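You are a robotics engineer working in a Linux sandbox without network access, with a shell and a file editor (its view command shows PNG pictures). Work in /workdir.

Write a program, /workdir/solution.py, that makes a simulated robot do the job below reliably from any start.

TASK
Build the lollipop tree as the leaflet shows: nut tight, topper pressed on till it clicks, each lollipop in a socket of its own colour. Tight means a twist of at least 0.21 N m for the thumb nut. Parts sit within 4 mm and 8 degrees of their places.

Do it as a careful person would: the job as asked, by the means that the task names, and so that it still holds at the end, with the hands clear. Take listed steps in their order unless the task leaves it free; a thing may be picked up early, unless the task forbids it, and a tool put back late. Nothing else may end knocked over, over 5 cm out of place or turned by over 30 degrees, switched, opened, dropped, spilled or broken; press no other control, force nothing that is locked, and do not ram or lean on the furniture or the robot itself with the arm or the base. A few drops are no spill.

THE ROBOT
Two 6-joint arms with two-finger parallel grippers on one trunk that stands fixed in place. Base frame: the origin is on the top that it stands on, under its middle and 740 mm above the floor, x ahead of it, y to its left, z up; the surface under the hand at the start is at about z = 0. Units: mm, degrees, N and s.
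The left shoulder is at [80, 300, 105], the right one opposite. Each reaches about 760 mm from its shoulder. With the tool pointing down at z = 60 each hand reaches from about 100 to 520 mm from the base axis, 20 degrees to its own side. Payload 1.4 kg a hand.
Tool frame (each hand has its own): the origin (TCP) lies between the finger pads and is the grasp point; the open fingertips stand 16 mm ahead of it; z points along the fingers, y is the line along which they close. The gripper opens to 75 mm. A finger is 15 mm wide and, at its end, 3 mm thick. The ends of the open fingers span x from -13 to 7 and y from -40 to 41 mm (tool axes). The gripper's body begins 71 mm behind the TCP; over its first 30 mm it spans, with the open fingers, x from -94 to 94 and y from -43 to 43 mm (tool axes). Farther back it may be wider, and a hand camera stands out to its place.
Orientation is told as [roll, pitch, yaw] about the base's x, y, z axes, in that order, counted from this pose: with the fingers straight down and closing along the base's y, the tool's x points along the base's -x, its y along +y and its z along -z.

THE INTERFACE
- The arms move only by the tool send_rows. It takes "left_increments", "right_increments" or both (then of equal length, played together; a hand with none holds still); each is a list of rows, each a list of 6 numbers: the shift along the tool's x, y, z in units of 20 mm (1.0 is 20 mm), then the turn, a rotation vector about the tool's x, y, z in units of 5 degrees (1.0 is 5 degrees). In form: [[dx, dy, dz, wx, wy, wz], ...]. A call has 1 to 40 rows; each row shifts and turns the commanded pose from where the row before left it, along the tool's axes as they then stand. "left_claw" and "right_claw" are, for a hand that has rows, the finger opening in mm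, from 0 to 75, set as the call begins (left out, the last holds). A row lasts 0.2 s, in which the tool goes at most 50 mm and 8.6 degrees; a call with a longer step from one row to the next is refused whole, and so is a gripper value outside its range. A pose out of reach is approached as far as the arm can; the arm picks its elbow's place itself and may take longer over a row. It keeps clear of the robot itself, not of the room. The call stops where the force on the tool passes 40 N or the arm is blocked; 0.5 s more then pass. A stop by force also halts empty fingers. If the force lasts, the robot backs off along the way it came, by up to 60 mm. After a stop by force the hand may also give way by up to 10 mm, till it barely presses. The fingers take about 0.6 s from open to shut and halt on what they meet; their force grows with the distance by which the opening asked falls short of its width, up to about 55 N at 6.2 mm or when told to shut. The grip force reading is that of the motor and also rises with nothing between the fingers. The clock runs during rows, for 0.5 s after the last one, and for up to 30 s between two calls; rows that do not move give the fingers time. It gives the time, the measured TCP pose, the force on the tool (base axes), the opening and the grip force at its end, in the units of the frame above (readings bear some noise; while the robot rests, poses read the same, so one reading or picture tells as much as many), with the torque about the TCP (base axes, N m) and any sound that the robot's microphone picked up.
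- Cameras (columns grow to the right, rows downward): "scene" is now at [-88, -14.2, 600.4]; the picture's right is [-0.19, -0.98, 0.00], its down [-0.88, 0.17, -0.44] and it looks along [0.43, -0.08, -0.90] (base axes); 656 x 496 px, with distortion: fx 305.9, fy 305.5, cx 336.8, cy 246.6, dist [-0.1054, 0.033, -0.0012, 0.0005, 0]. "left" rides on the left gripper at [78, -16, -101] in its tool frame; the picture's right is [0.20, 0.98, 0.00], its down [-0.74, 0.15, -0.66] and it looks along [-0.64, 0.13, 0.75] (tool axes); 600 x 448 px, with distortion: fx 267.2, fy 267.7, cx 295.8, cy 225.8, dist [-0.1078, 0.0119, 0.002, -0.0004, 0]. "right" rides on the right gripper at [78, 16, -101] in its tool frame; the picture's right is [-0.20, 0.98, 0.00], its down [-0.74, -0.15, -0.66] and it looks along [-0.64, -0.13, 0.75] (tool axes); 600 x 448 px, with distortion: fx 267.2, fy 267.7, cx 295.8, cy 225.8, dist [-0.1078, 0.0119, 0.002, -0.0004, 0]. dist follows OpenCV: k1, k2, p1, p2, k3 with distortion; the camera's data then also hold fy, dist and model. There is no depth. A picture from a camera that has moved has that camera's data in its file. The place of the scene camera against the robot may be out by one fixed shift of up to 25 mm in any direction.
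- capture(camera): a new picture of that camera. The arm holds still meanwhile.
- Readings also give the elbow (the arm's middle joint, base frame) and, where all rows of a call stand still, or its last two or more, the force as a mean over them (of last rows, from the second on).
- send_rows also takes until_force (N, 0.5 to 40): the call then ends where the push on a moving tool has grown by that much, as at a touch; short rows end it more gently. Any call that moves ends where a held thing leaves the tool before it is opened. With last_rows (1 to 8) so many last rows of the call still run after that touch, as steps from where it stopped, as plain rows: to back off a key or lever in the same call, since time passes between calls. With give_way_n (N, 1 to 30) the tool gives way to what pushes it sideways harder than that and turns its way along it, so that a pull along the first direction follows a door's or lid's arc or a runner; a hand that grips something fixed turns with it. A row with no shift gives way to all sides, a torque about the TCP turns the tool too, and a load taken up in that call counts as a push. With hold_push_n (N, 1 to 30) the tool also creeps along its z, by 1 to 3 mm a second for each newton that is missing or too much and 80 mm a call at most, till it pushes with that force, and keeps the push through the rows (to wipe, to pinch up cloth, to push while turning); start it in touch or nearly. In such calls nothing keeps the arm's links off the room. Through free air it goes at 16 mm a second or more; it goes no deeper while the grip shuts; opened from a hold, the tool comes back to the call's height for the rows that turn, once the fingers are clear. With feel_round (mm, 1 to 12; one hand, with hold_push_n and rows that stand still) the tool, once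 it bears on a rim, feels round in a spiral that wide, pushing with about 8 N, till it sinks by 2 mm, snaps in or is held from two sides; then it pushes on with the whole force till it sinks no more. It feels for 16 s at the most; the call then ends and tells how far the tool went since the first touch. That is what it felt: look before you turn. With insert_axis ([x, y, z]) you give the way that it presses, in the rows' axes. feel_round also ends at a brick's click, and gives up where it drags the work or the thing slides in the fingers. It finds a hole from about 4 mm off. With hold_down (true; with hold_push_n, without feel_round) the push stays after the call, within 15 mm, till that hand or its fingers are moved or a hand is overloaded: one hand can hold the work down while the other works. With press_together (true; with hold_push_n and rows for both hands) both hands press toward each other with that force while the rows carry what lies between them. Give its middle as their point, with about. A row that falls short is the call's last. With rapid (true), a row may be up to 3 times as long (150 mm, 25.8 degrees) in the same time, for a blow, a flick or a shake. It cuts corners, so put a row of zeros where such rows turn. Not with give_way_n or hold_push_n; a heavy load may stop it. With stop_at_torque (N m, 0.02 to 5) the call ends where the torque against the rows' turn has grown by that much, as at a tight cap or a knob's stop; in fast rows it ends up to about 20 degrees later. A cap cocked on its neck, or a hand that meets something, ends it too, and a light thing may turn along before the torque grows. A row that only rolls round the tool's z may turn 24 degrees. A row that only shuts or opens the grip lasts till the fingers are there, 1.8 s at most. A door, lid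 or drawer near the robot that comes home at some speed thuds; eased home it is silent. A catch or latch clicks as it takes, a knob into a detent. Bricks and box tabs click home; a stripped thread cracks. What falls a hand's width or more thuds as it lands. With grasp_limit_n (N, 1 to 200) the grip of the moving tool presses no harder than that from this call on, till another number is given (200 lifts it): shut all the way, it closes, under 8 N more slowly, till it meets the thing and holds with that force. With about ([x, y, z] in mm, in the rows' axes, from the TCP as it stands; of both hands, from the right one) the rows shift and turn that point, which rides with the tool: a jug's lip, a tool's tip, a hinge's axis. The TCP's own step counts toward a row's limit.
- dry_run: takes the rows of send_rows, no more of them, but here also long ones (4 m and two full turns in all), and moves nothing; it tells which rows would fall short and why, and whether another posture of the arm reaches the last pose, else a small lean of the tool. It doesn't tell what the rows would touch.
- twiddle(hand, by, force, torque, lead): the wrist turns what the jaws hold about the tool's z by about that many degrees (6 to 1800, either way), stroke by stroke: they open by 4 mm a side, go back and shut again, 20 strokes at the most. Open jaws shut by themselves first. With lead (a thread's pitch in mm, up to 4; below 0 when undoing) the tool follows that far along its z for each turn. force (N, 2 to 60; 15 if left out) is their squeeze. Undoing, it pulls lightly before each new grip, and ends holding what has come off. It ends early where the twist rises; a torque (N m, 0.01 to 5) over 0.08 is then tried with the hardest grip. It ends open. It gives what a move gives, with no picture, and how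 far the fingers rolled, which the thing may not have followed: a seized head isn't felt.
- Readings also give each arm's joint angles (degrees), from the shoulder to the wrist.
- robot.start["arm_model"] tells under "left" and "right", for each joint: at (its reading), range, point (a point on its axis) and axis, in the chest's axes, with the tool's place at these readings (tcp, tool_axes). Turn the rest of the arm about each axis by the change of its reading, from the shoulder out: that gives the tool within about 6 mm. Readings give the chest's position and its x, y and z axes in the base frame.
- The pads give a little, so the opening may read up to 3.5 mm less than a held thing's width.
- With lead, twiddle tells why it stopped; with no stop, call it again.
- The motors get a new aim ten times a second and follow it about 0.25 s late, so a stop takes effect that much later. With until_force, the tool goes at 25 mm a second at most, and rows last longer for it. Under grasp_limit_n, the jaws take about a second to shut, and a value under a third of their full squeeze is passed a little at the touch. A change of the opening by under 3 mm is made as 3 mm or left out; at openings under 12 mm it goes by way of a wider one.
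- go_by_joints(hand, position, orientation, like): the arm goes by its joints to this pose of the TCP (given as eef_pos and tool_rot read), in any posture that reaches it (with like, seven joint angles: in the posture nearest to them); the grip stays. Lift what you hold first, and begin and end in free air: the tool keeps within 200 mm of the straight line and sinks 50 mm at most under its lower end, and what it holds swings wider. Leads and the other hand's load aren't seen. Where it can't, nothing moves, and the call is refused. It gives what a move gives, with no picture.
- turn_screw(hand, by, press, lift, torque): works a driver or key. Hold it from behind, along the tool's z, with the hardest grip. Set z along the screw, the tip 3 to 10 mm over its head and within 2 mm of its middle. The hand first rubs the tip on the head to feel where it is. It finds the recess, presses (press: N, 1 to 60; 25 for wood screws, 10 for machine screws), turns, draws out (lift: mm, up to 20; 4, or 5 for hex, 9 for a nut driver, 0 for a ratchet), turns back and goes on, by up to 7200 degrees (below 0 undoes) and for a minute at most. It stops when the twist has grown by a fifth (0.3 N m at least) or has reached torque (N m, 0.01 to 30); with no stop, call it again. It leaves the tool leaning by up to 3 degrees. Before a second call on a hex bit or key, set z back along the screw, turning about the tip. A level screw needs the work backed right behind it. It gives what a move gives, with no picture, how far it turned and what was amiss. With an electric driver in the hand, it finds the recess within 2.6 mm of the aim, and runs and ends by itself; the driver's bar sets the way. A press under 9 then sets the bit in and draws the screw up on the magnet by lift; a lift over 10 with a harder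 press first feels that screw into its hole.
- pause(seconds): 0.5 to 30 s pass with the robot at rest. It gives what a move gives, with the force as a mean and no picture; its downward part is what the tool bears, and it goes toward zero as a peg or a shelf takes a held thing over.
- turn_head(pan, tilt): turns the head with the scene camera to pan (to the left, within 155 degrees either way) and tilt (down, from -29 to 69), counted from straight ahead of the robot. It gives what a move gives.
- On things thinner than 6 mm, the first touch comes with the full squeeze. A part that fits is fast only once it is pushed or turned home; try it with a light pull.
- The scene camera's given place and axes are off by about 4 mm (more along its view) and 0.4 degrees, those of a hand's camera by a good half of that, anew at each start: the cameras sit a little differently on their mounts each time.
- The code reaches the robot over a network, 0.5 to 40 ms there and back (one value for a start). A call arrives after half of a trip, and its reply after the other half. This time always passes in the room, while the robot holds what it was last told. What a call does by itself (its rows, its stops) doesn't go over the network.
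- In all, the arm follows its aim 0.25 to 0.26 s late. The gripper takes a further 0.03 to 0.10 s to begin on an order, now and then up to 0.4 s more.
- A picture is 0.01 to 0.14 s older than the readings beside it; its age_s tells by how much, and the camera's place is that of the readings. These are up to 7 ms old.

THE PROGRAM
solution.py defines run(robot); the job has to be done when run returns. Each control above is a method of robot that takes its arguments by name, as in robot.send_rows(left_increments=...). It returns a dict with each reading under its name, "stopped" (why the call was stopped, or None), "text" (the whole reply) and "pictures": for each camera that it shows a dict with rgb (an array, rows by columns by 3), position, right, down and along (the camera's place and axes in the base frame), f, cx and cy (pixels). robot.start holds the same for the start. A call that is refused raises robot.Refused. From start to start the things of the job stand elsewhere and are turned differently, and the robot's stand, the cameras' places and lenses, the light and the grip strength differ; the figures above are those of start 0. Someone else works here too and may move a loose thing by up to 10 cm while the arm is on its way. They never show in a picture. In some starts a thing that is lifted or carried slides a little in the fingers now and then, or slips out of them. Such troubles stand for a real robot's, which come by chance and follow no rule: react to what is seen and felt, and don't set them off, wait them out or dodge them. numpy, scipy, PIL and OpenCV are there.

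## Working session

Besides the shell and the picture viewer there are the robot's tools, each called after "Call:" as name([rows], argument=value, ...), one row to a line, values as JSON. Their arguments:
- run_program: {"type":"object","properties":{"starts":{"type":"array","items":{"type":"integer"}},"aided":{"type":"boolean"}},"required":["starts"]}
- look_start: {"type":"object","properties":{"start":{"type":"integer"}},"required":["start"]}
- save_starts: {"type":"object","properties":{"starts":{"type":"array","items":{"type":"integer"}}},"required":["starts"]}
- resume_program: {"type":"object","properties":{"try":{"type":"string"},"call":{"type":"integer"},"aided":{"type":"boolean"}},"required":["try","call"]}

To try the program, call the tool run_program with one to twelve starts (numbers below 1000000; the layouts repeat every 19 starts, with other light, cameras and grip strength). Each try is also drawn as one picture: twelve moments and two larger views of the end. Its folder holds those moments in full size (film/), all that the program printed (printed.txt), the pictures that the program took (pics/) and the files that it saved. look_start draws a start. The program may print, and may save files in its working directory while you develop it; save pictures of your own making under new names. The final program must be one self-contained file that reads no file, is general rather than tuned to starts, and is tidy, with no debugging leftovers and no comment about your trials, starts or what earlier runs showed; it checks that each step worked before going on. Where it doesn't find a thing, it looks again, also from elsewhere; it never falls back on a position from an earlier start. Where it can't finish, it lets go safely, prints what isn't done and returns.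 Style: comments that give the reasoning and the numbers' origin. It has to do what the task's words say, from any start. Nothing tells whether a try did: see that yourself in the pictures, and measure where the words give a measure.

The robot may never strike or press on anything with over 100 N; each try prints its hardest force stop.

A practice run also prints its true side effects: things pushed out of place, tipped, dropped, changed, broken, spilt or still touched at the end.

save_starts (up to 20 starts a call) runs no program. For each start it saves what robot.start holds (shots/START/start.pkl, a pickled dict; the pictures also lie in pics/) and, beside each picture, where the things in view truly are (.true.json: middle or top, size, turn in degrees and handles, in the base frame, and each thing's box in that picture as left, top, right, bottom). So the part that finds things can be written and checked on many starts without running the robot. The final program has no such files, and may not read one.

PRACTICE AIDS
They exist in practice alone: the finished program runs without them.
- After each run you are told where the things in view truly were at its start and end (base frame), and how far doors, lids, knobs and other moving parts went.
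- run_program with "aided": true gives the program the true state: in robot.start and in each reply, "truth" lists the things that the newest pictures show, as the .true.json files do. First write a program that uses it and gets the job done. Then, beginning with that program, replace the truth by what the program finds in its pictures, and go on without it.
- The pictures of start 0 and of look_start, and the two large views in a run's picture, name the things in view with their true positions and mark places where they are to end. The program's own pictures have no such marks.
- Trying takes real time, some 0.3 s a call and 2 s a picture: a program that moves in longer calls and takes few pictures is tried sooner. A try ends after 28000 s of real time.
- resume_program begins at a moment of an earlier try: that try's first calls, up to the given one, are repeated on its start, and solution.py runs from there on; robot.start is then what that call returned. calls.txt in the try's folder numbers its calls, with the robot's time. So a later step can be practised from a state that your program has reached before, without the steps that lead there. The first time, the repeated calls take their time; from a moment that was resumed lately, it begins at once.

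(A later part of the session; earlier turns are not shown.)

```bash
cd /workdir; cat src/20_shapes.py src/30_arm.py
```

```text
# ----------------------------------------------------------------------------------------------
# Shapes, for keeping clear of things and for knowing them in pictures
# ----------------------------------------------------------------------------------------------

class Solid:
    """A box with rounded upright edges (radius) and a rounded skin (skin), given by its middle.

    That one form covers blocks, rods and balls, and with a radius that grows by flare toward its
    top, cones. corners are points whose hull is the shape.
    """

    def __init__(self, pose, half, radius, skin, colour, corners=None, flare=0.0):
        self.pose, self.half, self.radius, self.skin = pose, np.array(half, float), radius, skin
        self.colour, self.corners, self.flare = colour, corners, flare
        self.extent = self.half + skin + (radius + abs(flare)) * (X + Y)

    def distance(self, points):
        """From points in the thing's frame; below zero inside."""
        local = (points - self.pose[:3, 3]) @ self.pose[:3, :3]
        x, y, z = np.moveaxis(np.abs(local) - self.half, -1, 0)
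        out = np.hypot(np.maximum(x, 0), np.maximum(y, 0)) + np.minimum(np.maximum(x, y), 0) - self.radius
        if self.flare:
            out = out - self.flare * np.clip(local[..., 2] / self.half[2], -1, 1)
        return np.hypot(np.maximum(out, 0), np.maximum(z, 0)) + np.minimum(np.maximum(out, z), 0) - self.skin


def ring(radius, z, n=48):
    return heading(np.arange(n) * 360 / n) * radius + Z * z


def ball(middle, radius, colour=None):
    return Solid(shift(middle), (0, 0, 0), 0, radius, colour)


def rod(a, b, radius, colour=None, radius_b=None):
    """A cylinder from a to b, or with radius_b a cone."""
    a, b = np.array(a, float), np.array(b, float)
    radius_b, half = radius_b or radius, norm(b - a) / 2
    pose = pointing((a + b) / 2, unit(b - a))
    corners = carry(pose, np.r_[ring(radius, -half), ring(radius_b, half)])
    return Solid(pose, (0, 0, half), (radius + radius_b) / 2, 0, colour, corners, (radius_b - radius) / 2)


def block(pose, size, colour=None):
    half = np.array(size) / 2
    return Solid(pose, half, 0, 0, colour, carry(pose, half * list(product((-1, 1), repeat=3))))


class Thing:
    """Solids that move together. kind says what it is; pose is None while its place isn't known."""

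    def __init__(self, kind, solids, pose=None, colour=None, name=None):
        self.kind, self.solids, self.pose, self.colour, self.name = kind, solids, pose, colour, name or kind

    @property
    def place(self):
        return self.pose[:3, 3]

    @property
    def axis(self):
        return self.pose[:3, 2]

    def at(self, pose):
        return Thing(self.kind, self.solids, pose, self.colour, self.name)

    def distance(self, points):
        local = (points - self.place) @ self.pose[:3, :3]
        return np.min([solid.distance(local) for solid in self.solids], 0)

    def bounds(self):
        poses = self.pose @ np.array([solid.pose for solid in self.solids])
        reach = np.einsum("nij,nj->ni", np.abs(poses[:, :3, :3]), [solid.extent for solid in self.solids])
        return (poses[:, :3, 3] - reach).min(0), (poses[:, :3, 3] + reach).max(0)


class Obstacles:
    """Things to keep clear of."""

    FAR = 25.0  # gaps wider than this aren't told apart

    def __init__(self, things):
        self.things = [(thing, *thing.bounds()) for thing in things]

    def gap(self, middles, radii):
        """The least gap to any thing, for each of n sets of balls (n x m x 3)."""
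        least = np.full(len(middles), self.FAR)
        if not len(middles):
            return least
        reach = np.broadcast_to(radii, middles.shape[:2])
        low = (middles - reach[..., None]).min(0) - self.FAR
        high = (middles + reach[..., None]).max(0) + self.FAR
        for thing, a, b in self.things:
            columns = np.flatnonzero(((low < b) & (high > a)).all(1))
            if len(columns):
                p, r = middles[:, columns], reach[:, columns]
                near = np.nonzero(np.maximum(a - p, p - b).max(-1) < r + self.FAR)
                np.minimum.at(least, near[0], thing.distance(p[near]) - r[near])
        return least

    def hide(self, eyes, point):
        """For each eye, whether something stands between it and the point."""
        way = np.r_[np.arange(0.01, 0.4, 0.015), np.arange(0.4, 0.95, 0.04)]
        return self.gap(point + (eyes - point)[:, None] * way[:, None], 0.0) < 2


# The hand in its tool frame, traced from pictures of it. A finger is a wedge: at each z it reaches
# from the x given here to x = 6.5, with this thickness.
FINGER = ((15.5, -5, 2.5), (8, -9.5, 4.5), (0, -15, 6), (-9, -21, 8), (-20, -31, 11), (-33, -42, 16),
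          (-48, -66, 21), (-62, -94, 24))
FINGERTIP = 15.5 * Z
TIP_CORNERS = FINGERTIP + [-5 * X, 6.5 * X]


def hand_balls(opening, side):
    """Balls (x, y, z, radius) that cover the hand, the camera first."""
    balls = [(76, -16 * side, -100, 17)] + [(x, -0.15 * x * side, -110, 10) for x in (0, 25, 50)]  # camera, bracket
    for z, x, thick in FINGER:
        r = thick / 2
        row = np.linspace(x + r, 6.5 - r, 2 + int((6.5 - x) / max(7, 1.4 * thick)))
        balls += [(x, s * (opening / 2 + r), min(z, 15.5 - r), r) for x in row for s in (-1, 1)]
    balls += [(x, y, -82, 14) for x in np.linspace(-82, -6, 6) for y in (-29, 29)]  # the body's sides
    balls += [(x, 0, -82, 14) for x in (-57, -32, -6)]
    balls += [(-87, y, z, 10) for y in np.linspace(-34, 34, 6) for z in (-68, -83)]  # its back
    balls += [(-44, 0, z, 31) for z in (-112, -140, -170)]  # motors
    return np.array(balls, float)


# Balls on the links, by the joint frame that they ride in: upper arm and elbow, forearm, wrist and its motor.
LINK_BALLS = ((1, [(0, 0, 150, 48), (0, 0, 205, 50), (0, 0, 264, 56)]),
              (2, [(-60, 0, z, 42) for z in (25, 80, 135, 190, 245)]),
              (3, [(0, 0, 30, 42), (0, 0, 74, 42), (-60, 0, 74, 41)]))


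def arm_balls(q, side, hand):
    """Middles (n x m x 3) and radii of the balls on the links and of these balls on the tool."""
    frames = chain(q, side)
    groups = [(frames[k], np.array(balls, float)) for k, balls in LINK_BALLS] + [(frames[6], hand)]
    return (np.concatenate([carry(F, balls[:, :3]) for F, balls in groups], -2),
            np.concatenate([balls[:, 3] for _, balls in groups]))


def trunk(feet, pad):
    """The mast with the head, and each arm's plate and first joint.

    The controller keeps the hands about 12 mm off their hulls; pad allows for that.
    """
    mast = [rod(0 * Z, 50 * Z, 53 + pad / 2), rod(50 * Z, 90 * Z, 38 + pad / 2), rod(50 * Z, 560 * Z, 22 + pad),
            ball((-40, 0, 590), 100)]
    pedestal = [block(np.eye(4), np.array(size) + 2 * pad) for size in ((74, 202, 20), (74, 140, 70))]
    pedestal.append(rod(0 * Z, 140 * Z, 58 + pad))
    return [Thing("trunk", mast, np.eye(4))] + [Thing("trunk", pedestal, shift(foot)) for foot in feet]


# ----------------------------------------------------------------------------------------------
# Moving an arm
# ----------------------------------------------------------------------------------------------

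class Trouble(Exception):
    """A step can't go on as it is."""


class NoWay(Trouble):
    """An arm is shut in, or its goal is."""


class Barred(Trouble):
    """The controller stopped a hand short of the robot's own body; nothing was touched."""


# About how far the hand goes (mm) for one degree of each joint.
LEVERS = np.array([8.0, 8, 7, 4.5, 3.5, 2.2])
# N m for each radian by which a joint is kept from its aim, as its readings show when it presses.
STIFFNESS = np.array([80.0, 80, 80, 10, 10, 10])


def spare(q, caution=1.0):
    """Degrees left before the nearest joint limit; -99 where there is no such posture.

    The elbow and the swing stay further from their ends, and the wrist 90 mm off the base's axis:
    near those, two joints do the same, and the controller might pick another posture than the one meant.
    """
    left = np.minimum(q - JOINT_LOW, JOINT_HIGH - q) - caution * np.array([0, 0, 11, 0, 10, 0])
    out = chain(q * [0, 1, 1, 1, 1, 1], 1)[4][..., 0, 3] - arm_foot(1)[0]
    return np.where(out > 90, left.min(-1), -99.0)


BARRED = "the controller keeps the arm from going there"


class Arm:
    """One arm. Poses are true ones; joint angles q are those that the motors read."""

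    def __init__(self, robot, name):
        self.robot, self.name, self.side = robot, name, 1 if name == "left" else -1
        self.forget()
        self.partner = None  # the other arm
        self.yaw_way = 0.0
        self.girth = 0.0  # added to the links' radii once they have touched something
        self.load, self.width = None, 0.0  # the thing held, posed in the tool frame, and its width between the pads
        self.way_back = None  # while the hand is in a tight place: the pose and opening with which it came in
        self.q = backward(read_pose(robot.start, name), self.side)
        self.note(robot.start)
        self.aim = self.read

    def correct(self, errors):
        """Takes the truth less what is given: for the joints, the camera's pose, the foot's place and lean."""
        self.zeros, self.mount = errors[:6], errors[6:12]
        self.stand = shift(arm_foot(self.side)) @ pose_of(np.r_[errors[12:], 0]) @ shift(-arm_foot(self.side))
        self.foot = arm_foot(self.side) + errors[12:15] * [1, 1, 0]

    def forget(self):
        self.correct(np.zeros(17))
        self.doubt = 0.07  # error per mm of reach: 4 degrees, until the errors are known

    def note(self, reply):
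        self.reply, self.read = reply, read_pose(reply, self.name)
        q = backward(self.read, self.side)
        if abs(q[0] - self.q[0]) > 0.2:
            self.yaw_way = np.sign(q[0] - self.q[0])
        self.q, self.opening = q, reply[self.name + "_opening"]
        self.force, self.torque = (np.array(reply[self.name + key]) for key in ("_wrist_force", "_wrist_torque"))

    def hang(self, q):
        """What sag and the base joint's play add to the read angles."""
        return sag(q, self.side) - [YAW_PLAY * self.yaw_way, 0, 0, 0, 0, 0]

    def tool(self, q):
        return self.stand @ forward(q + self.zeros + self.hang(q), self.side)

    @property
    def pose(self):
        return self.tool(self.q)

    @property
    def held(self):
        """The held thing, posed in the base frame."""
        return self.load.at(self.pose @ self.load.pose)

    def joints(self, poses):
        q = backward(inverse(self.stand) @ poses, self.side) - self.zeros
        return q - self.hang(q)

    def balls(self, q, hand):
        middles, radii = arm_balls(q + self.zeros + self.hang(q), self.side, hand)
        radii[:-len(hand)] += self.girth
        return carry(self.stand, middles), radii + self.doubt * norm(middles - self.foot)

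    def links(self):
        """The arm up to its wrist, as a thing that hides others."""
        middles, radii = arm_balls(self.q, self.side, np.zeros((0, 4)))
        return Thing("links", [rod(self.foot, self.foot + 190 * Z, 45), *map(ball, middles, 0.9 * radii)], np.eye(4))

    def as_seen(self):
        middles, radii = self.balls(self.q, hand_balls(self.opening, self.side))
        return Thing("arm", list(map(ball, middles, radii)), np.eye(4), name=self.name)

    def as_thing(self, q=None):
        """The arm in a few balls, with room to spare."""
        middles, radii = self.balls(self.q if q is None else q, hand_balls(self.opening, self.side))
        kept = []
        for middle, radius in zip(middles, np.maximum(radii, 25)):
            if all(norm(middle - other) > 25 for other, _ in kept):
                kept.append((middle, radius + 22))  # the controller halts an arm that far from the other
        return Thing("arm", [ball(*one) for one in kept], np.eye(4))

    def play(self, aims, claw=None):
        """Sends the commanded pose through these aims; tells why it was stopped, if it was."""
        for first in range(0, len(aims), 40):
            part = np.array(aims[first:first + 40])
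            steps = inverse(np.concatenate([self.aim[None], part[:-1]])) @ part
            call = {self.name + "_increments": [(step_of(s) / [20, 20, 20, 5, 5, 5]).tolist() for s in steps]}
            if claw is not None:
                call[self.name + "_claw"] = float(np.clip(claw, 0, 75))
            try:
                self.note(self.robot.send_rows(**call))
            except self.robot.Refused as refusal:
                raise Trouble(f"a move was refused: {refusal}")
            stopped = self.reply["stopped"] or (BARRED if "out of reach" in self.reply["text"] else None)
            self.aim = self.read if stopped else part[-1]
            if self.reply["stopped"]:  # the robot then sets both commanded poses to the measured ones
                self.partner.note(self.reply)
                self.partner.aim = self.partner.read
            # The pads give 3.5 mm at the most.
            if self.load and (self.opening < max(1, self.width - 6) or "left the tool" in (stopped or "")):
                lost, self.load = self.load, None
                raise Trouble(f"the {lost.name} slipped out of the fingers")
            if "leant" in self.reply["text"]:  # no force is read for a link, so nothing stops it but this
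                self.girth = min(self.girth + 6, 12)
                stopped = stopped or "the arm leant on something"
            if stopped:
                return stopped
        return None

    def claw(self, opening):
        return self.play([self.aim] * 2, opening)

    def sweep(self, stations, speed=1.0):
        """Goes through these joint angles, easing in and out at each so that no corner is cut."""
        aims, a = [], backward(self.aim, self.side)
        for b in stations:
            way = forward(a + (b - a) * np.linspace(0, 1, 101)[:, None], self.side)
            turned = np.degrees(norm(Rotation.from_matrix((inverse(way[:-1]) @ way[1:])[:, :3, :3]).as_rotvec()))
            # Full speed is 40 mm or 7.5 degrees a row, safely under the limits of 50 and 8.6.
            rows = np.r_[0, np.cumsum(np.maximum(norm(np.diff(way[:, :3, 3], axis=0)) / 40, turned / 7.5) + 1e-6)]
            n = int(np.ceil(rows[-1] / speed)) + 3
            pace = np.minimum(1, np.minimum(np.arange(n) + 1, n - np.arange(n)) / 4)
            share = np.interp(np.cumsum(pace) / pace.sum() * rows[-1], rows, np.linspace(0, 1, 101))
            aims += list(forward(a + (b - a) * share[:, None], self.side))
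            a = b
        stopped = self.play(aims + aims[-1:])
        if norm((self.aim - self.read)[:3, 3]) > 10:  # in free air the tool rests within 5 mm of its aim
            self.aim = self.read
        return stopped

    def line(self, pose, mm=12.0, keep_lag=False):
        """Goes straight to a pose. With keep_lag the aim stays as far ahead of the tool as it is."""
        q = self.joints(pose)
        goal = forward(q, self.side) @ (inverse(self.read) @ self.aim if keep_lag else np.eye(4))
        aims = between(self.aim, goal, mm, mm / 3)
        if spare(np.concatenate([[q], backward(aims, self.side)]), 0.1).min() < -2:
            raise Trouble("a straight move leaves the arm's reach")
        stopped = self.play([*aims, goal])
        if stopped is BARRED and norm(self.pose[:3, 3] - pose[:3, 3]) > 4:
            raise Barred(BARRED)
        return None if stopped is BARRED else stopped

    def follow(self, poses):
        """Goes through poses that lie a row apart, as far as the joints' ranges allow."""
        aims = forward(np.clip(self.joints(np.array([*poses, poses[-1]])), JOINT_LOW, JOINT_HIGH), self.side)
        return self.play([*between(self.aim, aims[0], 6, 3), *aims[1:]])

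    @property
    def presses(self):
        """Whether the hand presses on something. In free air the joints' friction reads as 6 N at the most."""
        return norm(self.force) > 8

    def settle(self, pose, point=(0, 0, 0), within=0.6):
        """Takes up the joints' lag, till this point of the tool reads as where the pose puts it.

        That lag then stays in the commanded pose, so that moves from here start without it.
        Tells whether the hand got there without meeting something.
        """
        for tries_left in range(4, -1, -1):
            off = norm(carry(pose, [point]) - carry(self.pose, [point]))[0]
            there = off < within and norm(step_of(inverse(pose) @ self.pose)[3:]) < 1
            if there or not tries_left or self.presses or self.line(pose, 4, True):
                break
        if off > 2.5 and self.presses:
            return False
        self.aim = self.read
        return True

    def back_out(self):
        """Takes the hand straight back out of a tight place, opening it first if it holds nothing."""
        if self.way_back:
            (pose, opening), self.way_back = self.way_back, None
            if not self.load and self.opening < opening - 2:
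                self.line(self.pose)  # it stops pressing, so that it doesn't jump as the fingers open
                self.claw(opening)
            self.line(pose, 8 if self.load else 12)

    def lead(self, q, force, points):
        """By how much each joint's aim has to lead to press with a force (N, base axes) at points.

        The wrist is far softer than the arm, so an aim straight beyond the work would push askew.
        """
        torques = [np.sum(np.cross(points - F[..., :3, 3], force) * F[..., :3, axis], -1)
                   for F, axis in zip(chain(q, self.side), JOINT_AXES)]
        return np.degrees(np.stack(torques, -1) / 1000 / STIFFNESS)

    def press(self, rest, force, point):
        """Presses with a force at a point of the tool, over what it does with the aim rest."""
        q = backward(rest, self.side) + self.lead(self.q, force, carry(self.read, [point])[0])
        aim = forward(np.clip(q, JOINT_LOW, JOINT_HIGH), self.side)
        return self.play([*between(self.aim, aim, 8, 2), aim, aim])


class Space:
    """Where an arm, with this opening and this load, is clear of the table and of these things."""

    TABLE_BONUS = 3.0  # the table's height is known better than any thing's place

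    def __init__(self, arm, things, opening=None, load=None):
        self.arm, self.obstacles = arm, Obstacles(things)
        self.hand = hand_balls(arm.opening if opening is None else opening, arm.side)
        if load is not None:
            self.hand = np.r_[self.hand, load_balls(load)]
        self.barred = []  # postures that the controller wouldn't go through

    def gap(self, q):
        if not len(q):
            return np.zeros(0)
        middles, radii = self.arm.balls(q, self.hand)
        table = (middles[..., 2] - radii).min(1) + self.TABLE_BONUS
        # The controller keeps the camera well off the own upper arm, and lets the fingers come nearer.
        hand = slice(-len(self.hand), None, 4)
        own = norm(middles[:, hand, None] - middles[:, None, :3]) - radii[..., hand, None] - radii[..., None, :3]
        own = np.minimum(own.min((1, 2)) + 15, own[:, 0].min(1) - 26)
        return np.min([self.obstacles.gap(middles, radii), table, own], 0)

    def way_gap(self, ways, wanted=True):
        """The least gap along each way (any array of lists of poses); -99 where the arm can't follow it.

        Near a joint's limit, less of the gap is counted: there the tool can't be steered freely.
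        """
        q = self.arm.joints(ways)
        left = spare(q).min(-1)
        gap, good = np.full(left.shape, -99.0), (left > 1.5) & wanted
        for step in np.moveaxis(q, -2, 0):
            gap[good] = np.minimum(np.where(gap[good] > -99, gap[good], 3 * left[good]), self.gap(step[good]))
            good = good & (gap > -3)
        return gap

    def route(self, goal):
        """Stations from the present posture to the goal: straight, or by two random trees.

        It keeps 14 mm off all things, which covers the arm's lag; where that finds no way, 6.
        """
        ends = np.array([np.clip(self.arm.q, JOINT_LOW, JOINT_HIGH), goal])
        end_gaps, end_spare = self.gap(ends), min(2.0, spare(ends).min() - 0.1)

        def free(a, b, margin):
            q = a + (b - a) * np.linspace(0, 1, 2 + int(norm((b - a) * LEVERS) / 12))[:, None]
            # The ends may lie close to things; the margin grows from what they have.
            wanted = (end_gaps - 1 + 0.08 * norm((q[:, None] - ends) * LEVERS)).min(1)
            for place in self.barred:
                if norm((q - place) * LEVERS).min() < min(160, 0.8 * norm((ends - place) * LEVERS).min()):
                    return False
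            return (spare(q) >= end_spare).all() and (self.gap(q) >= np.minimum(margin, wanted)).all()

        if free(*ends, 14):
            return [goal]
        trees = [[[ends[0]]], [[ends[1]]]]
        for attempt, margin in enumerate([14] * 1200 + [6] * 1200):
            own, other = trees[attempt % 2], trees[1 - attempt % 2]
            toward = own[RNG.integers(len(own))][-1] + RNG.normal(size=6) / LEVERS * RNG.choice([40, 100, 220])
            toward[1] -= RNG.uniform(0, 15)  # a raised shoulder is clear of most things
            branch = min(own, key=lambda path: norm((path[-1] - toward) * LEVERS))
            if not free(branch[-1], toward, margin):
                continue
            own.append(branch + [toward])
            nearest = min(other, key=lambda path: norm((path[-1] - toward) * LEVERS))
            if free(toward, nearest[-1], margin):
                path = (own[-1] + nearest[::-1])[::1 if own is trees[0] else -1]
                stations, i = [], 0
                while i < len(path) - 1:
                    i = next(j for j in range(len(path) - 1, i, -1) if j == i + 1 or free(path[i], path[j], margin))
                    stations.append(path[i])
                return stations
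        raise NoWay("no clear way for the arm")

    def go(self, goal):
        """Takes the arm to a posture. Where the controller bars the way, it goes back and round that place."""
        start, speed = self.arm.q, 0.6 if self.arm.load else 1.0  # the slower pace keeps a load from creeping
        for _ in range(3):
            stopped = self.arm.sweep(self.route(goal), speed)
            if stopped is not BARRED or norm((self.arm.q - goal) * LEVERS) < 40:
                break
            place = self.arm.q
            self.arm.sweep(self.route(start), speed)
            self.barred.append(place)
        if stopped:
            raise Trouble(stopped if stopped is BARRED else "the arm met something on its way")


def load_balls(load):
    """Balls (in the tool frame) that cover a held thing."""
    balls = []
    for solid in load.solids:
        length, r = solid.half[2], solid.extent[0]
        if solid.skin:
            local = [(0, 0, 0, r)]
        elif r < 8:
            local = [(0, 0, z, r) for z in np.linspace(r - length, length - r, 2 + int(length / 4))]
        else:
            local = [(*p, 2) for z in np.linspace(2 - length, length - 2, 1 + int(length / 4))
                     for p in ring(r - 2, z, 6 + int(r / 2))] + [(0, 0, 2 - length, 2)]
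        local = np.array(local, float)
        balls.append(np.c_[carry(load.pose @ solid.pose, local[:, :3]), local[:, 3]])
    return np.concatenate(balls)
```

```bash
cd /workdir; cat src/10_geometry.py src/75_planning.py src/90_job.py
```

```text
# ----------------------------------------------------------------------------------------------
# Geometry
# ----------------------------------------------------------------------------------------------

X, Y, Z = np.eye(3)
RNG = np.random.default_rng(0)


def unit(v):
    v = np.asarray(v, float)
    return v / np.maximum(np.linalg.norm(v, axis=-1, keepdims=True), 1e-12)


def norm(v):
    return np.linalg.norm(v, axis=-1)


def joined(arrays):
    return np.concatenate([np.zeros(0), *arrays])


def angle(a, b):
    return np.degrees(np.arccos(np.clip(np.sum(unit(a) * unit(b), -1), -1, 1)))


def heading(degrees):
    """Level unit vectors at these angles from the base's x."""
    a = np.radians(degrees)
    return np.stack([np.cos(a), np.sin(a), np.zeros_like(a)], -1)


def bearing(v):
    return np.degrees(np.arctan2(v[..., 1], v[..., 0]))


def square_to(axis):
    """Two unit vectors that make a right-handed frame with this axis."""
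    u = unit(np.cross(Y if abs(axis[1]) < 0.9 else Z, axis))
    return u, np.cross(axis, u)


def turn(axis, degrees):
    """Poses (4 x 4) that turn about axis 0, 1 or 2; an array of angles gives an array of poses."""
    a = np.radians(np.asarray(degrees, float))
    i, j = (axis + 1) % 3, (axis + 2) % 3
    T = np.zeros(a.shape + (4, 4))
    T[..., axis, axis] = T[..., 3, 3] = 1
    T[..., i, i] = T[..., j, j] = np.cos(a)
    T[..., j, i] = np.sin(a)
    T[..., i, j] = -T[..., j, i]
    return T


def shift(p):
    p = np.asarray(p, float)
    T = np.broadcast_to(np.eye(4), p.shape[:-1] + (4, 4)).copy()
    T[..., :3, 3] = p
    return T


def frame(origin, z, x_like):
    """Poses with this origin and z, whose x lies as near to x_like as it can."""
    z = unit(z)
    y = unit(np.cross(z, x_like))
    origin, y, z = np.broadcast_arrays(np.asarray(origin, float), y, z)
    T = shift(origin)
    T[..., :3, :3] = np.stack([np.cross(y, z), y, z], -1)
    return T


def pointing(origin, axis):
    """A pose with this origin and z, for a round thing, whose turn doesn't matter."""
    return frame(origin, axis, square_to(axis)[0])


def inverse(T):
    out = T.copy()
    out[..., :3, :3] = np.swapaxes(T[..., :3, :3], -1, -2)
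    out[..., :3, 3] = -np.einsum("...ji,...j->...i", T[..., :3, :3], T[..., :3, 3])
    return out


def carry(T, points):
    """Points (n x 3) given in the frames T, in the frame that T is given in."""
    return np.asarray(points, float) @ np.swapaxes(T[..., :3, :3], -1, -2) + T[..., None, :3, 3]


def pose_of(step):
    """A shift (mm) and a rotation vector (degrees) as a pose."""
    T = shift(step[:3])
    T[:3, :3] = Rotation.from_rotvec(step[3:], degrees=True).as_matrix()
    return T


def mounted_about(T, step):
    """A pose shifted along the base's axes and turned about them, through its own origin."""
    return shift(T[:3, 3]) @ pose_of(step) @ shift(-T[:3, 3]) @ T


def step_of(T):
    return np.r_[T[:3, 3], Rotation.from_matrix(T[:3, :3]).as_rotvec(degrees=True)]


def between(A, B, mm=10.0, degrees=4.0):
    """Poses on the straight way from A (left out) to B, no farther apart than told."""
    step = step_of(inverse(A) @ B)
    n = max(1, int(np.ceil(max(norm(step[:3]) / mm, norm(step[3:]) / degrees))))
    return np.array([A @ pose_of(step * (i + 1) / n) for i in range(n)])


def improved(residuals, x):
    """One Gauss-Newton step, with numerical slopes, toward the least squares of the residuals."""
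    r = residuals(x)
    J = np.stack([(residuals(x + d) - r) / 1e-3 for d in np.eye(len(x)) * 1e-3], 1)
    return x - np.linalg.solve(J.T @ J + 1e-9 * np.eye(len(x)), J.T @ r)


# ----------------------------------------------------------------------------------------------
# Kinematics
# ----------------------------------------------------------------------------------------------

# The six joints in right-handed angles: base yaw, shoulder, elbow, wrist pitch, wrist swing, roll.
# Axes, offsets and ranges are those of robot.start["arm_model"]; side is +1 left, -1 right.
JOINT_AXES = (2, 1, 1, 1, 0, 2)
LINKS = ((20, 0, 105), (0, 0, 264), (-60, 0, 245), (0, 0, 74.1), (0, 0, 0), (44, 0, 166.3))
JOINT_LOW = np.array([-148.0, -88, 15, -88, -88, -118])  # with the elbow at 14 the arm is straight
JOINT_HIGH = np.array([148.0, 118, 175, 88, 88, 118])
TOOL_DOWN = np.diag([-1.0, 1, -1, 1])

# Weight (N) at the middle of each link from the upper arm on, as usual for an arm of this size.
# Under it the gears bend (degrees per N m) and take up their play (degrees) unseen by the motors;
# both were fitted to hand camera pictures over the whole workspace.
LINK_WEIGHTS = (0, 14, 10, 4.4, 3.9, 6.9)
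GEAR_BEND = np.array([0, 0.04, 0.08, 0.18, 0.2, 0])
GEAR_PLAY = np.array([0, 0, 0, 0.13, 0.13, 0.08])
YAW_PLAY = 0.1


def arm_foot(side):
    return np.array([60.0, 300 * side, 0])


def chain(q, side):
    """The frames of the six joints and of the tool, for any array of joint angles."""
    q = np.asarray(q, float)
    T, frames = shift(arm_foot(side)), []
    for k, (axis, link) in enumerate(zip(JOINT_AXES, LINKS)):
        T = T @ turn(axis, q[..., k])
        frames.append(T)
        T = T @ shift(link)
    return frames + [T]


def forward(q, side):
    return chain(q, side)[-1]


def backward(T, side):
    """Joint angles (elbow up) for any array of tool poses; where the arm is too short, it is stretched toward them."""
    wrist = (T @ shift(-np.array(LINKS[5])))[..., :3, 3] - arm_foot(side)
    yaw = bearing(wrist)
    M = turn(2, -yaw) @ T
    lean = np.degrees(np.arctan2(M[..., 0, 2], M[..., 2, 2])) % 360
    swing = -np.degrees(np.arcsin(np.clip(M[..., 1, 2], -1, 1)))
    roll = bearing((turn(0, -swing) @ turn(1, -lean) @ M)[..., :3, 0])
    out = norm(wrist[..., :2]) - LINKS[0][0] - LINKS[3][2] * np.sin(np.radians(lean))
    up = wrist[..., 2] - LINKS[0][2] - LINKS[3][2] * np.cos(np.radians(lean))
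    upper, fore = LINKS[1][2], norm(LINKS[2])
    bend = np.arccos(np.clip((out**2 + up**2 - upper**2 - fore**2) / (2 * upper * fore), -1, 1))
    shoulder = np.degrees(np.arctan2(out, up) - np.arctan2(fore * np.sin(bend), upper + fore * np.cos(bend)))
    elbow = np.degrees(bend + np.arctan2(-LINKS[2][0], LINKS[2][2]))
    return np.stack([yaw, shoulder, elbow, lean - shoulder - elbow, swing, roll], -1)


def sag(q, side):
    """How far the links hang off the motors' angles under their own weight."""
    frames = chain(q, side)
    places = [F[..., :3, 3] for F in frames]
    middles = [(a + b) / 2 for a, b in zip(places[:5], places[1:6])]
    middles.append((frames[5] @ shift([5, 0, 80]))[..., :3, 3])
    torque = np.stack([
        sum(np.sum(np.cross(middles[k] - places[j], -Z) * frames[j][..., :3, axis], -1) * LINK_WEIGHTS[k]
            for k in range(j, 6)) for j, axis in enumerate(JOINT_AXES)], -1) / 1000
    return GEAR_BEND * torque + GEAR_PLAY * np.tanh(torque / 0.03)


def read_pose(reply, name):
    """The tool's pose as the motors tell it."""
    roll, pitch, yaw = reply[name + "_tool_rot"]
    return shift(reply[name + "_eef_pos"]) @ turn(2, yaw) @ turn(1, pitch) @ turn(0, roll) @ TOOL_DOWN


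# ----------------------------------------------------------------------------------------------
# Choosing how to hold a thing
# ----------------------------------------------------------------------------------------------

TURNS = turn(2, np.arange(0, 360, 10.0))
FLIP = turn(0, 180)
LEAST_GAP = 1.5  # the hand's balls are that much too large in places
HOVER = 62  # from this height a thing is looked at, and to this it is lifted: it clears a rack's hole
LIFTS = np.array([0, 18, 40, HOVER])
TILTS = (-30, -20, -12, 12, 20, 26, 32)  # upright, the hand's body would be over the hole, in the post's way
BODY, STICK = 0, -1  # the solids by which a thing may be taken


def hold(thing, slant):
    """A thing's pose in the tool frame, with its axis slanting by this angle from the fingers to the camera."""
    if thing.kind in STALKED:  # a lollipop's head lies 13 mm over the table, and the tips stay 3.5 mm over it
        return shift((-2.5, 0, 6 if thing.kind == "lollipop" else 3)) @ turn(1, slant)
    # The tips reach 13 mm down a sleeve, and to 2.5 mm over the table or the tier's disc.
    floor = max(HEIGHTS[thing.kind] - 13, 6 if "tier" in thing.kind else 2.5)
    tilt = np.radians(180 - slant)
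    return shift((-1, 0, 10)) @ turn(1, slant) @ shift(-(floor + 5.5 * np.cos(tilt) + 4 * abs(np.sin(tilt))) * Z)


def holds(thing):
    """The holds in which a thing can be fitted, and what each costs (as mm of gap).

    A stick has to point to the camera's side, to be seen, and the nearer it lies to the fingers'
    line, the less of its tip's place is lost when the ball turns in the pads. The steepest holds
    on a ring serve for one that has fallen over.
    """
    if thing.kind in STALKED:
        slants = np.array([48, 53, 58, 64, 71])
        return np.array([hold(thing, slant) for slant in slants]), np.abs(slants - 54) / 6
    tilts = np.array(TILTS + (-52, -42, 42, 52) * (thing.kind in RINGS))
    return np.array([hold(thing, 180 - tilt) for tilt in tilts]), np.abs(tilts) / 12 + 5 * (np.abs(tilts) > 40)


def stances(thing):
    """The thing's pose, with a round one's x turned downward; a ring also end for end."""
    if "tier" in thing.kind:
        return thing.pose[None]
    pose = frame(thing.place, thing.axis, X if abs(thing.axis[2]) > 0.9 else -Z)
    return np.array([pose, end_for_end(thing.at(pose))] if thing.kind in RINGS else [pose])


def end_for_end(thing):
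    return thing.pose @ shift(HEIGHTS[thing.kind] * Z) @ FLIP


def handles(thing):
    return (BODY, STICK) if thing.kind == "lollipop" else (BODY,)


def racked(thing):
    return thing.kind == "lollipop" and thing.axis[2] < -0.85


def wedged_in(thing, others):
    """The rack in whose wood a lollipop's stick is wedged, or None. A free stick is within 3 mm of a hole's middle."""
    for other in others if thing.kind == "lollipop" and thing.axis[2] < -0.5 else ():
        if other.kind == "rack" and other.distance(end_of(thing)) < -1:
            entry = thing.place + thing.axis * (RACK_TOP - thing.place[2]) / thing.axis[2]
            from_end = carry(inverse(other.pose), [entry])[0] + other.solids[0].half[0] * X
            return other if norm(from_end[:2] % RACK_CELL - RACK_CELL / 2) > 7.5 else None
    return None


OVER_BALL = shift(80 * Z)  # from a rack's top to above the lollipop that stands in it


def prying_ways(thing, rack):
    """For each grasp on a wedged stick, the poses of a hand that rolls over its tips on the rack.

    The ball lies just beside the fingers' edge, like a nail's head on the claw. The stick tips only
    along the grain, so the roll goes that way, toward the rack's middle. At 72 degrees its end is out.
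    """
    def to_rack(poses):
        return RACK_TOP - carry(poses, TIP_CORNERS)[..., 2].min(-1, keepdims=True)

    held = shift(20 * X) @ turn(1, [-28, -31, -34, -37])
    grasps = (stances(thing)[0] @ TURNS @ inverse(held)[:, None]).reshape(-1, 4, 4)
    grasps = grasps @ shift(to_rack(grasps) / np.minimum(grasps[:, 2, 2:3], -0.3) * Z)
    along = rack.pose[:3, 0] * np.sign((rack.place - thing.place) @ rack.pose[:3, 0])
    hinges = frame(carry(grasps, TIP_CORNERS)[:, 0], Z, along)
    rolls = turn(1, np.linspace(0, 72 + np.degrees(np.arcsin(thing.axis @ along)), 15))
    ways = hinges[:, None] @ rolls @ (inverse(hinges) @ grasps)[:, None]
    return shift(to_rack(ways) * Z) @ ways


def approaches(grasps, out):
    """For any array of grasp poses, the poses by which the hand comes to each and leaves it."""
    return shift(LIFTS[:, None] * out[..., None, :]) @ grasps[..., None, :, :]


def rest_of(thing, part):
    """What the fingers have to miss on the thing that they take by this part."""
    solids = thing.solids[:STICK] if part == STICK else thing.solids[1 if thing.kind in STALKED else 2:]
    return [Thing("rest", solids, thing.pose)] if solids else []


def fitting_grasps(thing, poses):
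    """For any array of a thing's poses, the tool's in each hold and at each turn about its axis."""
    return poses[..., None, None, :, :] @ TURNS @ inverse(holds(thing)[0])[:, None]


def any_grasps(thing, part):
    """All the ways to take a thing that will do for laying it down elsewhere."""
    pose = stances(thing)[0]
    if part == STICK:  # the tips reach 4 mm past it
        held = np.array([shift((-1, 0, 11.5)) @ turn(1, slant) @ shift(-along * Z)
                         for slant in (-130, -110, -90, -70, -50, 50, 70, 90, 110, 130) for along in (33, 44, 55, 66)])
        return (pose @ TURNS @ inverse(held)[:, None]).reshape(-1, 4, 4)
    grasps = [fitting_grasps(thing, pose)]
    if racked(thing):
        held = np.array([hold(thing, slant) for slant in (-70, -50, -25, 0, 25)])
        grasps.append(pose @ TURNS @ inverse(held)[:, None])
    elif thing.kind in STALKED:  # a ball is the same from all sides; a finger that leans sideways can't reach as deep
        held = np.array([shift((0, 0, 3.5 * (roll != 0))) @ hold(thing, 180 - tilt) @ turn(0, roll)
                         for tilt in range(-60, 46, 15) for roll in (-24, -12, 0, 12, 24)])
        grasps.append(shift(thing.place) @ turn(2, bearing(thing.axis)) @ TURNS @ inverse(held)[:, None])
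    return np.concatenate(grasps).reshape(-1, 4, 4)


def askew(thing, grasps, part):
    """What grasps cost whose pads don't bear squarely on the band round a lying ball."""
    if thing.kind not in STALKED or racked(thing):
        return 0
    return 20 * np.abs(grasps[..., 2, 1]) + 6 * np.abs(grasps[..., :3, 1] @ thing.axis) + 7 * (part == STICK)


class Goal:
    """Where a thing belongs: its pose on a part of the tree, and from what height over that it begins.

    A part on the post may be let go a little early, to slide the rest, where the post's top would
    meet the hand. mark is the solid on the same part by which a stalk's end is lined up.
    """

    def __init__(self, thing, parent, pose, start, slides=(0,), mark=None):
        self.thing, self.parent, self.pose = thing, parent, pose
        self.start, self.slides, self.mark = start, slides, mark

    @property
    def seat(self):
        return self.parent.pose @ self.pose

    @property
    def out(self):
        return self.seat[:3, 2] * (-1 if self.thing.kind in STALKED else 1)

    def at(self, height):
        return shift(np.asarray(height, float)[..., None] * self.out) @ self.seat

    def height_of(self, thing):
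        return (thing.place - self.seat[:3, 3]) @ self.out

    def rate(self, space, held, turns=TURNS):
        """For each hold and each turn about the thing's axis, a score (-99 if it won't do) and the slide."""
        scores, slides = np.full((len(held), len(turns)), -99.0), np.zeros((len(held), len(turns)))
        for slide in self.slides:
            heights = np.linspace(slide, self.start + 8, 2 + int((self.start + 8 - slide) / 22))
            gaps = space.way_gap(self.at(heights) @ (turns @ inverse(held)[:, None])[:, :, None], scores < 0)
            score = np.where(gaps > LEAST_GAP, np.minimum(gaps, 12) + (40 - slide) / 5, -99)
            slides[score > scores], scores = slide, np.maximum(score, scores)
        return scores, slides


# ----------------------------------------------------------------------------------------------
# The job
# ----------------------------------------------------------------------------------------------

class Job(Builder):
    """The steps in the leaflet's order, each checked, and tried again where it failed."""

    TRIES = 5

    def __init__(self, robot):
        super().__init__(robot)
        self.undone = ["the sleeves and tiers", "the nut", "the topper", "the lower lollipops", "the upper lollipops"]

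    def free_hands(self):
        """Backs both hands out and lays down what they hold."""
        for arm in self.arms:
            arm.back_out()
        for arm in self.arms:
            if arm.load:
                self.lay_down(arm, *self.free_spots(arm.held, None))

    def recover(self):
        """Gets back to empty hands, and to knowing where the tree and the loose parts are."""
        near = min((arm.pose[:3, 3] for arm in self.arms), key=lambda place: place[2]) * [1, 1, 0]
        self.free_hands()
        self.measure_tree()
        if self.missing():
            self.search(near)

    def attempt(self, step, *arguments):
        failed = False
        for _ in range(self.TRIES):
            try:
                if failed:
                    self.recover()
                return step(*arguments)
            except (Trouble, ValueError) as trouble:  # the second is a fit that had nothing to go by
                print(f"Trying again: {trouble}.")
                log("TROUBLE", trouble, [(f.name, f.lineno) for f in _tb.extract_tb(trouble.__traceback__)][1:])
                failed, reason = True, str(trouble)
        raise Trouble(reason)

    def confirm(self, goal, views):
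        """Whether a part sits in its seat; where these views don't show that, it looks from elsewhere."""
        if views and self.sits(goal, views):
            return True
        return self.sits(goal, self.look_at(goal.seat[:3, 3], 2, (170, 240), (20, 60)))

    def fit(self, goal):
        """Gets a part into its seat, and sees that it is there."""
        views = (self.plant if goal.thing.kind in STALKED else self.slip_on)(goal)
        # The short sleeve is red on red and can't be seen; the height of the tier on it tells.
        if goal.thing.kind != "short sleeve" and self.confirm(goal, views) is False:
            self.tree.pop()
            raise Trouble(f"the {goal.thing.name} isn't in its seat")
        ck(self, goal.thing.kind.replace(" ", ""))

    def make_room(self):
        """Lays aside what would be out of reach later."""
        for _ in range(8):
            if not self.shift_aside(self.walled_in(), None):
                break

    def stack(self):
        """The sleeves and the tiers."""
        self.attempt(self.make_room)
        self.attempt(self.measure_post)
        z = HEIGHTS["base"]
        for thing in sleeve("short sleeve"), tier("large tier"), sleeve("long sleeve"), tier("small tier"):
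            self.attempt(self.fit, Goal(thing, self.tree[0], shift(z * Z), STUD_TOP + 5 - z, (0, 12, 25, 40)))
            z += HEIGHTS[thing.kind]

    def fasten(self):
        """The nut."""
        self.attempt(self.fit, Goal(nut(), self.tree[0], shift(THREAD_TOP * Z), STUD_TOP + 4 - THREAD_TOP, (0, 12)))
        self.attempt(self.screw, Goal(nut(), self.tree[0], shift(STACK_TOP * Z), STUD_TOP + 8 - STACK_TOP))
        self.attempt(self.measure_tree)
        ck(self, "tight")

    def crown(self):
        """The topper. Its place is given on the upper tier, which the cameras can see, and lined up by the nut."""
        upper, thing = self.tiers[1], topper()
        hub = HEIGHTS[upper.kind]
        pose = shift(Z * (hub + STUD_TOP - STACK_TOP - TOPPER_DEPTH + length_of(thing))) @ FLIP
        mark = rod(Z * hub, Z * (hub + HEIGHTS["nut"]), width_of(nut()) / 2, "brass")
        goal = Goal(thing, upper, pose, TOPPER_DEPTH + 4, mark=mark)

        def set_and_press():
            if self.tree[-1].kind == "topper" and self.confirm(goal, []) is False:  # a failed press took it off
                self.tree.pop()
            if self.tree[-1].kind != "topper":
                self.fit(goal)
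            self.press_topper()

        self.attempt(set_and_press)
        self.attempt(self.measure_tree)
        ck(self, "pressed")

    def empty_sockets(self, goals):
        """Those of the goals whose seats are empty when the tree is looked at from round about."""
        self.measure_tree()
        views = self.look_at(self.tiers[1].place, 3, (200, 260), (30, 65))
        empty = [goal for goal in goals if self.sits(goal, views) is False and self.confirm(goal, []) is False]
        self.tree = [thing for thing in self.tree if all(norm(thing.place - goal.seat[:3, 3]) > 10 for goal in empty)]
        return empty

    def fill(self, tier):
        """A tier's lollipops; gives the goals that are left. One that fails doesn't hold up the others."""
        goals = left = self.socket_goals(tier)
        for _ in range(2):
            for goal in left:
                try:
                    self.attempt(self.fit, goal)
                except Trouble as trouble:
                    print(f"Leaving it for now: {trouble}.")
                    self.attempt(self.recover)
            left = self.attempt(self.empty_sockets, goals)
            if not left:
                break
        return left

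    def build(self):
        for arm in self.arms:  # straight up and back from where they wait, which is clear of everything
            arm.sweep([arm.q - [0, 25, 0, 0, 0, 0], np.r_[arm.q[0], PARKED[1:]]])
        for tries_left in (2, 1, 0):
            try:
                self.survey()
                break
            except (Trouble, ValueError):
                if not tries_left:
                    raise
        if self.missing():
            self.search()
        ck(self, "survey")
        for step in self.stack, self.fasten, self.crown:
            step()
            self.undone.pop(0)
        for thing in self.tiers:
            left = self.fill(thing)
            self.undone.pop(0)
            self.undone += [f"a {goal.thing.name} in the {thing.name}" for goal in left]

    def finish(self):
        """Lets go of everything and takes the hands clear, as far as that can be done."""
        for step in self.free_hands, self.park:
            try:
                step()
            except (Trouble, ValueError) as trouble:
                print(f"While clearing the hands: {trouble}.")
        print("Not done: " + "; ".join(self.undone) if self.undone else "The tree is built.")


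def main(robot):
    job = Job(robot)
    try:
        job.build()
    except Exception as trouble:  # whatever it was, the hands still have to be cleared
        print(f"Giving up: {trouble}.")
        log("GAVE UP", _tb.format_exc())
    job.finish()
```

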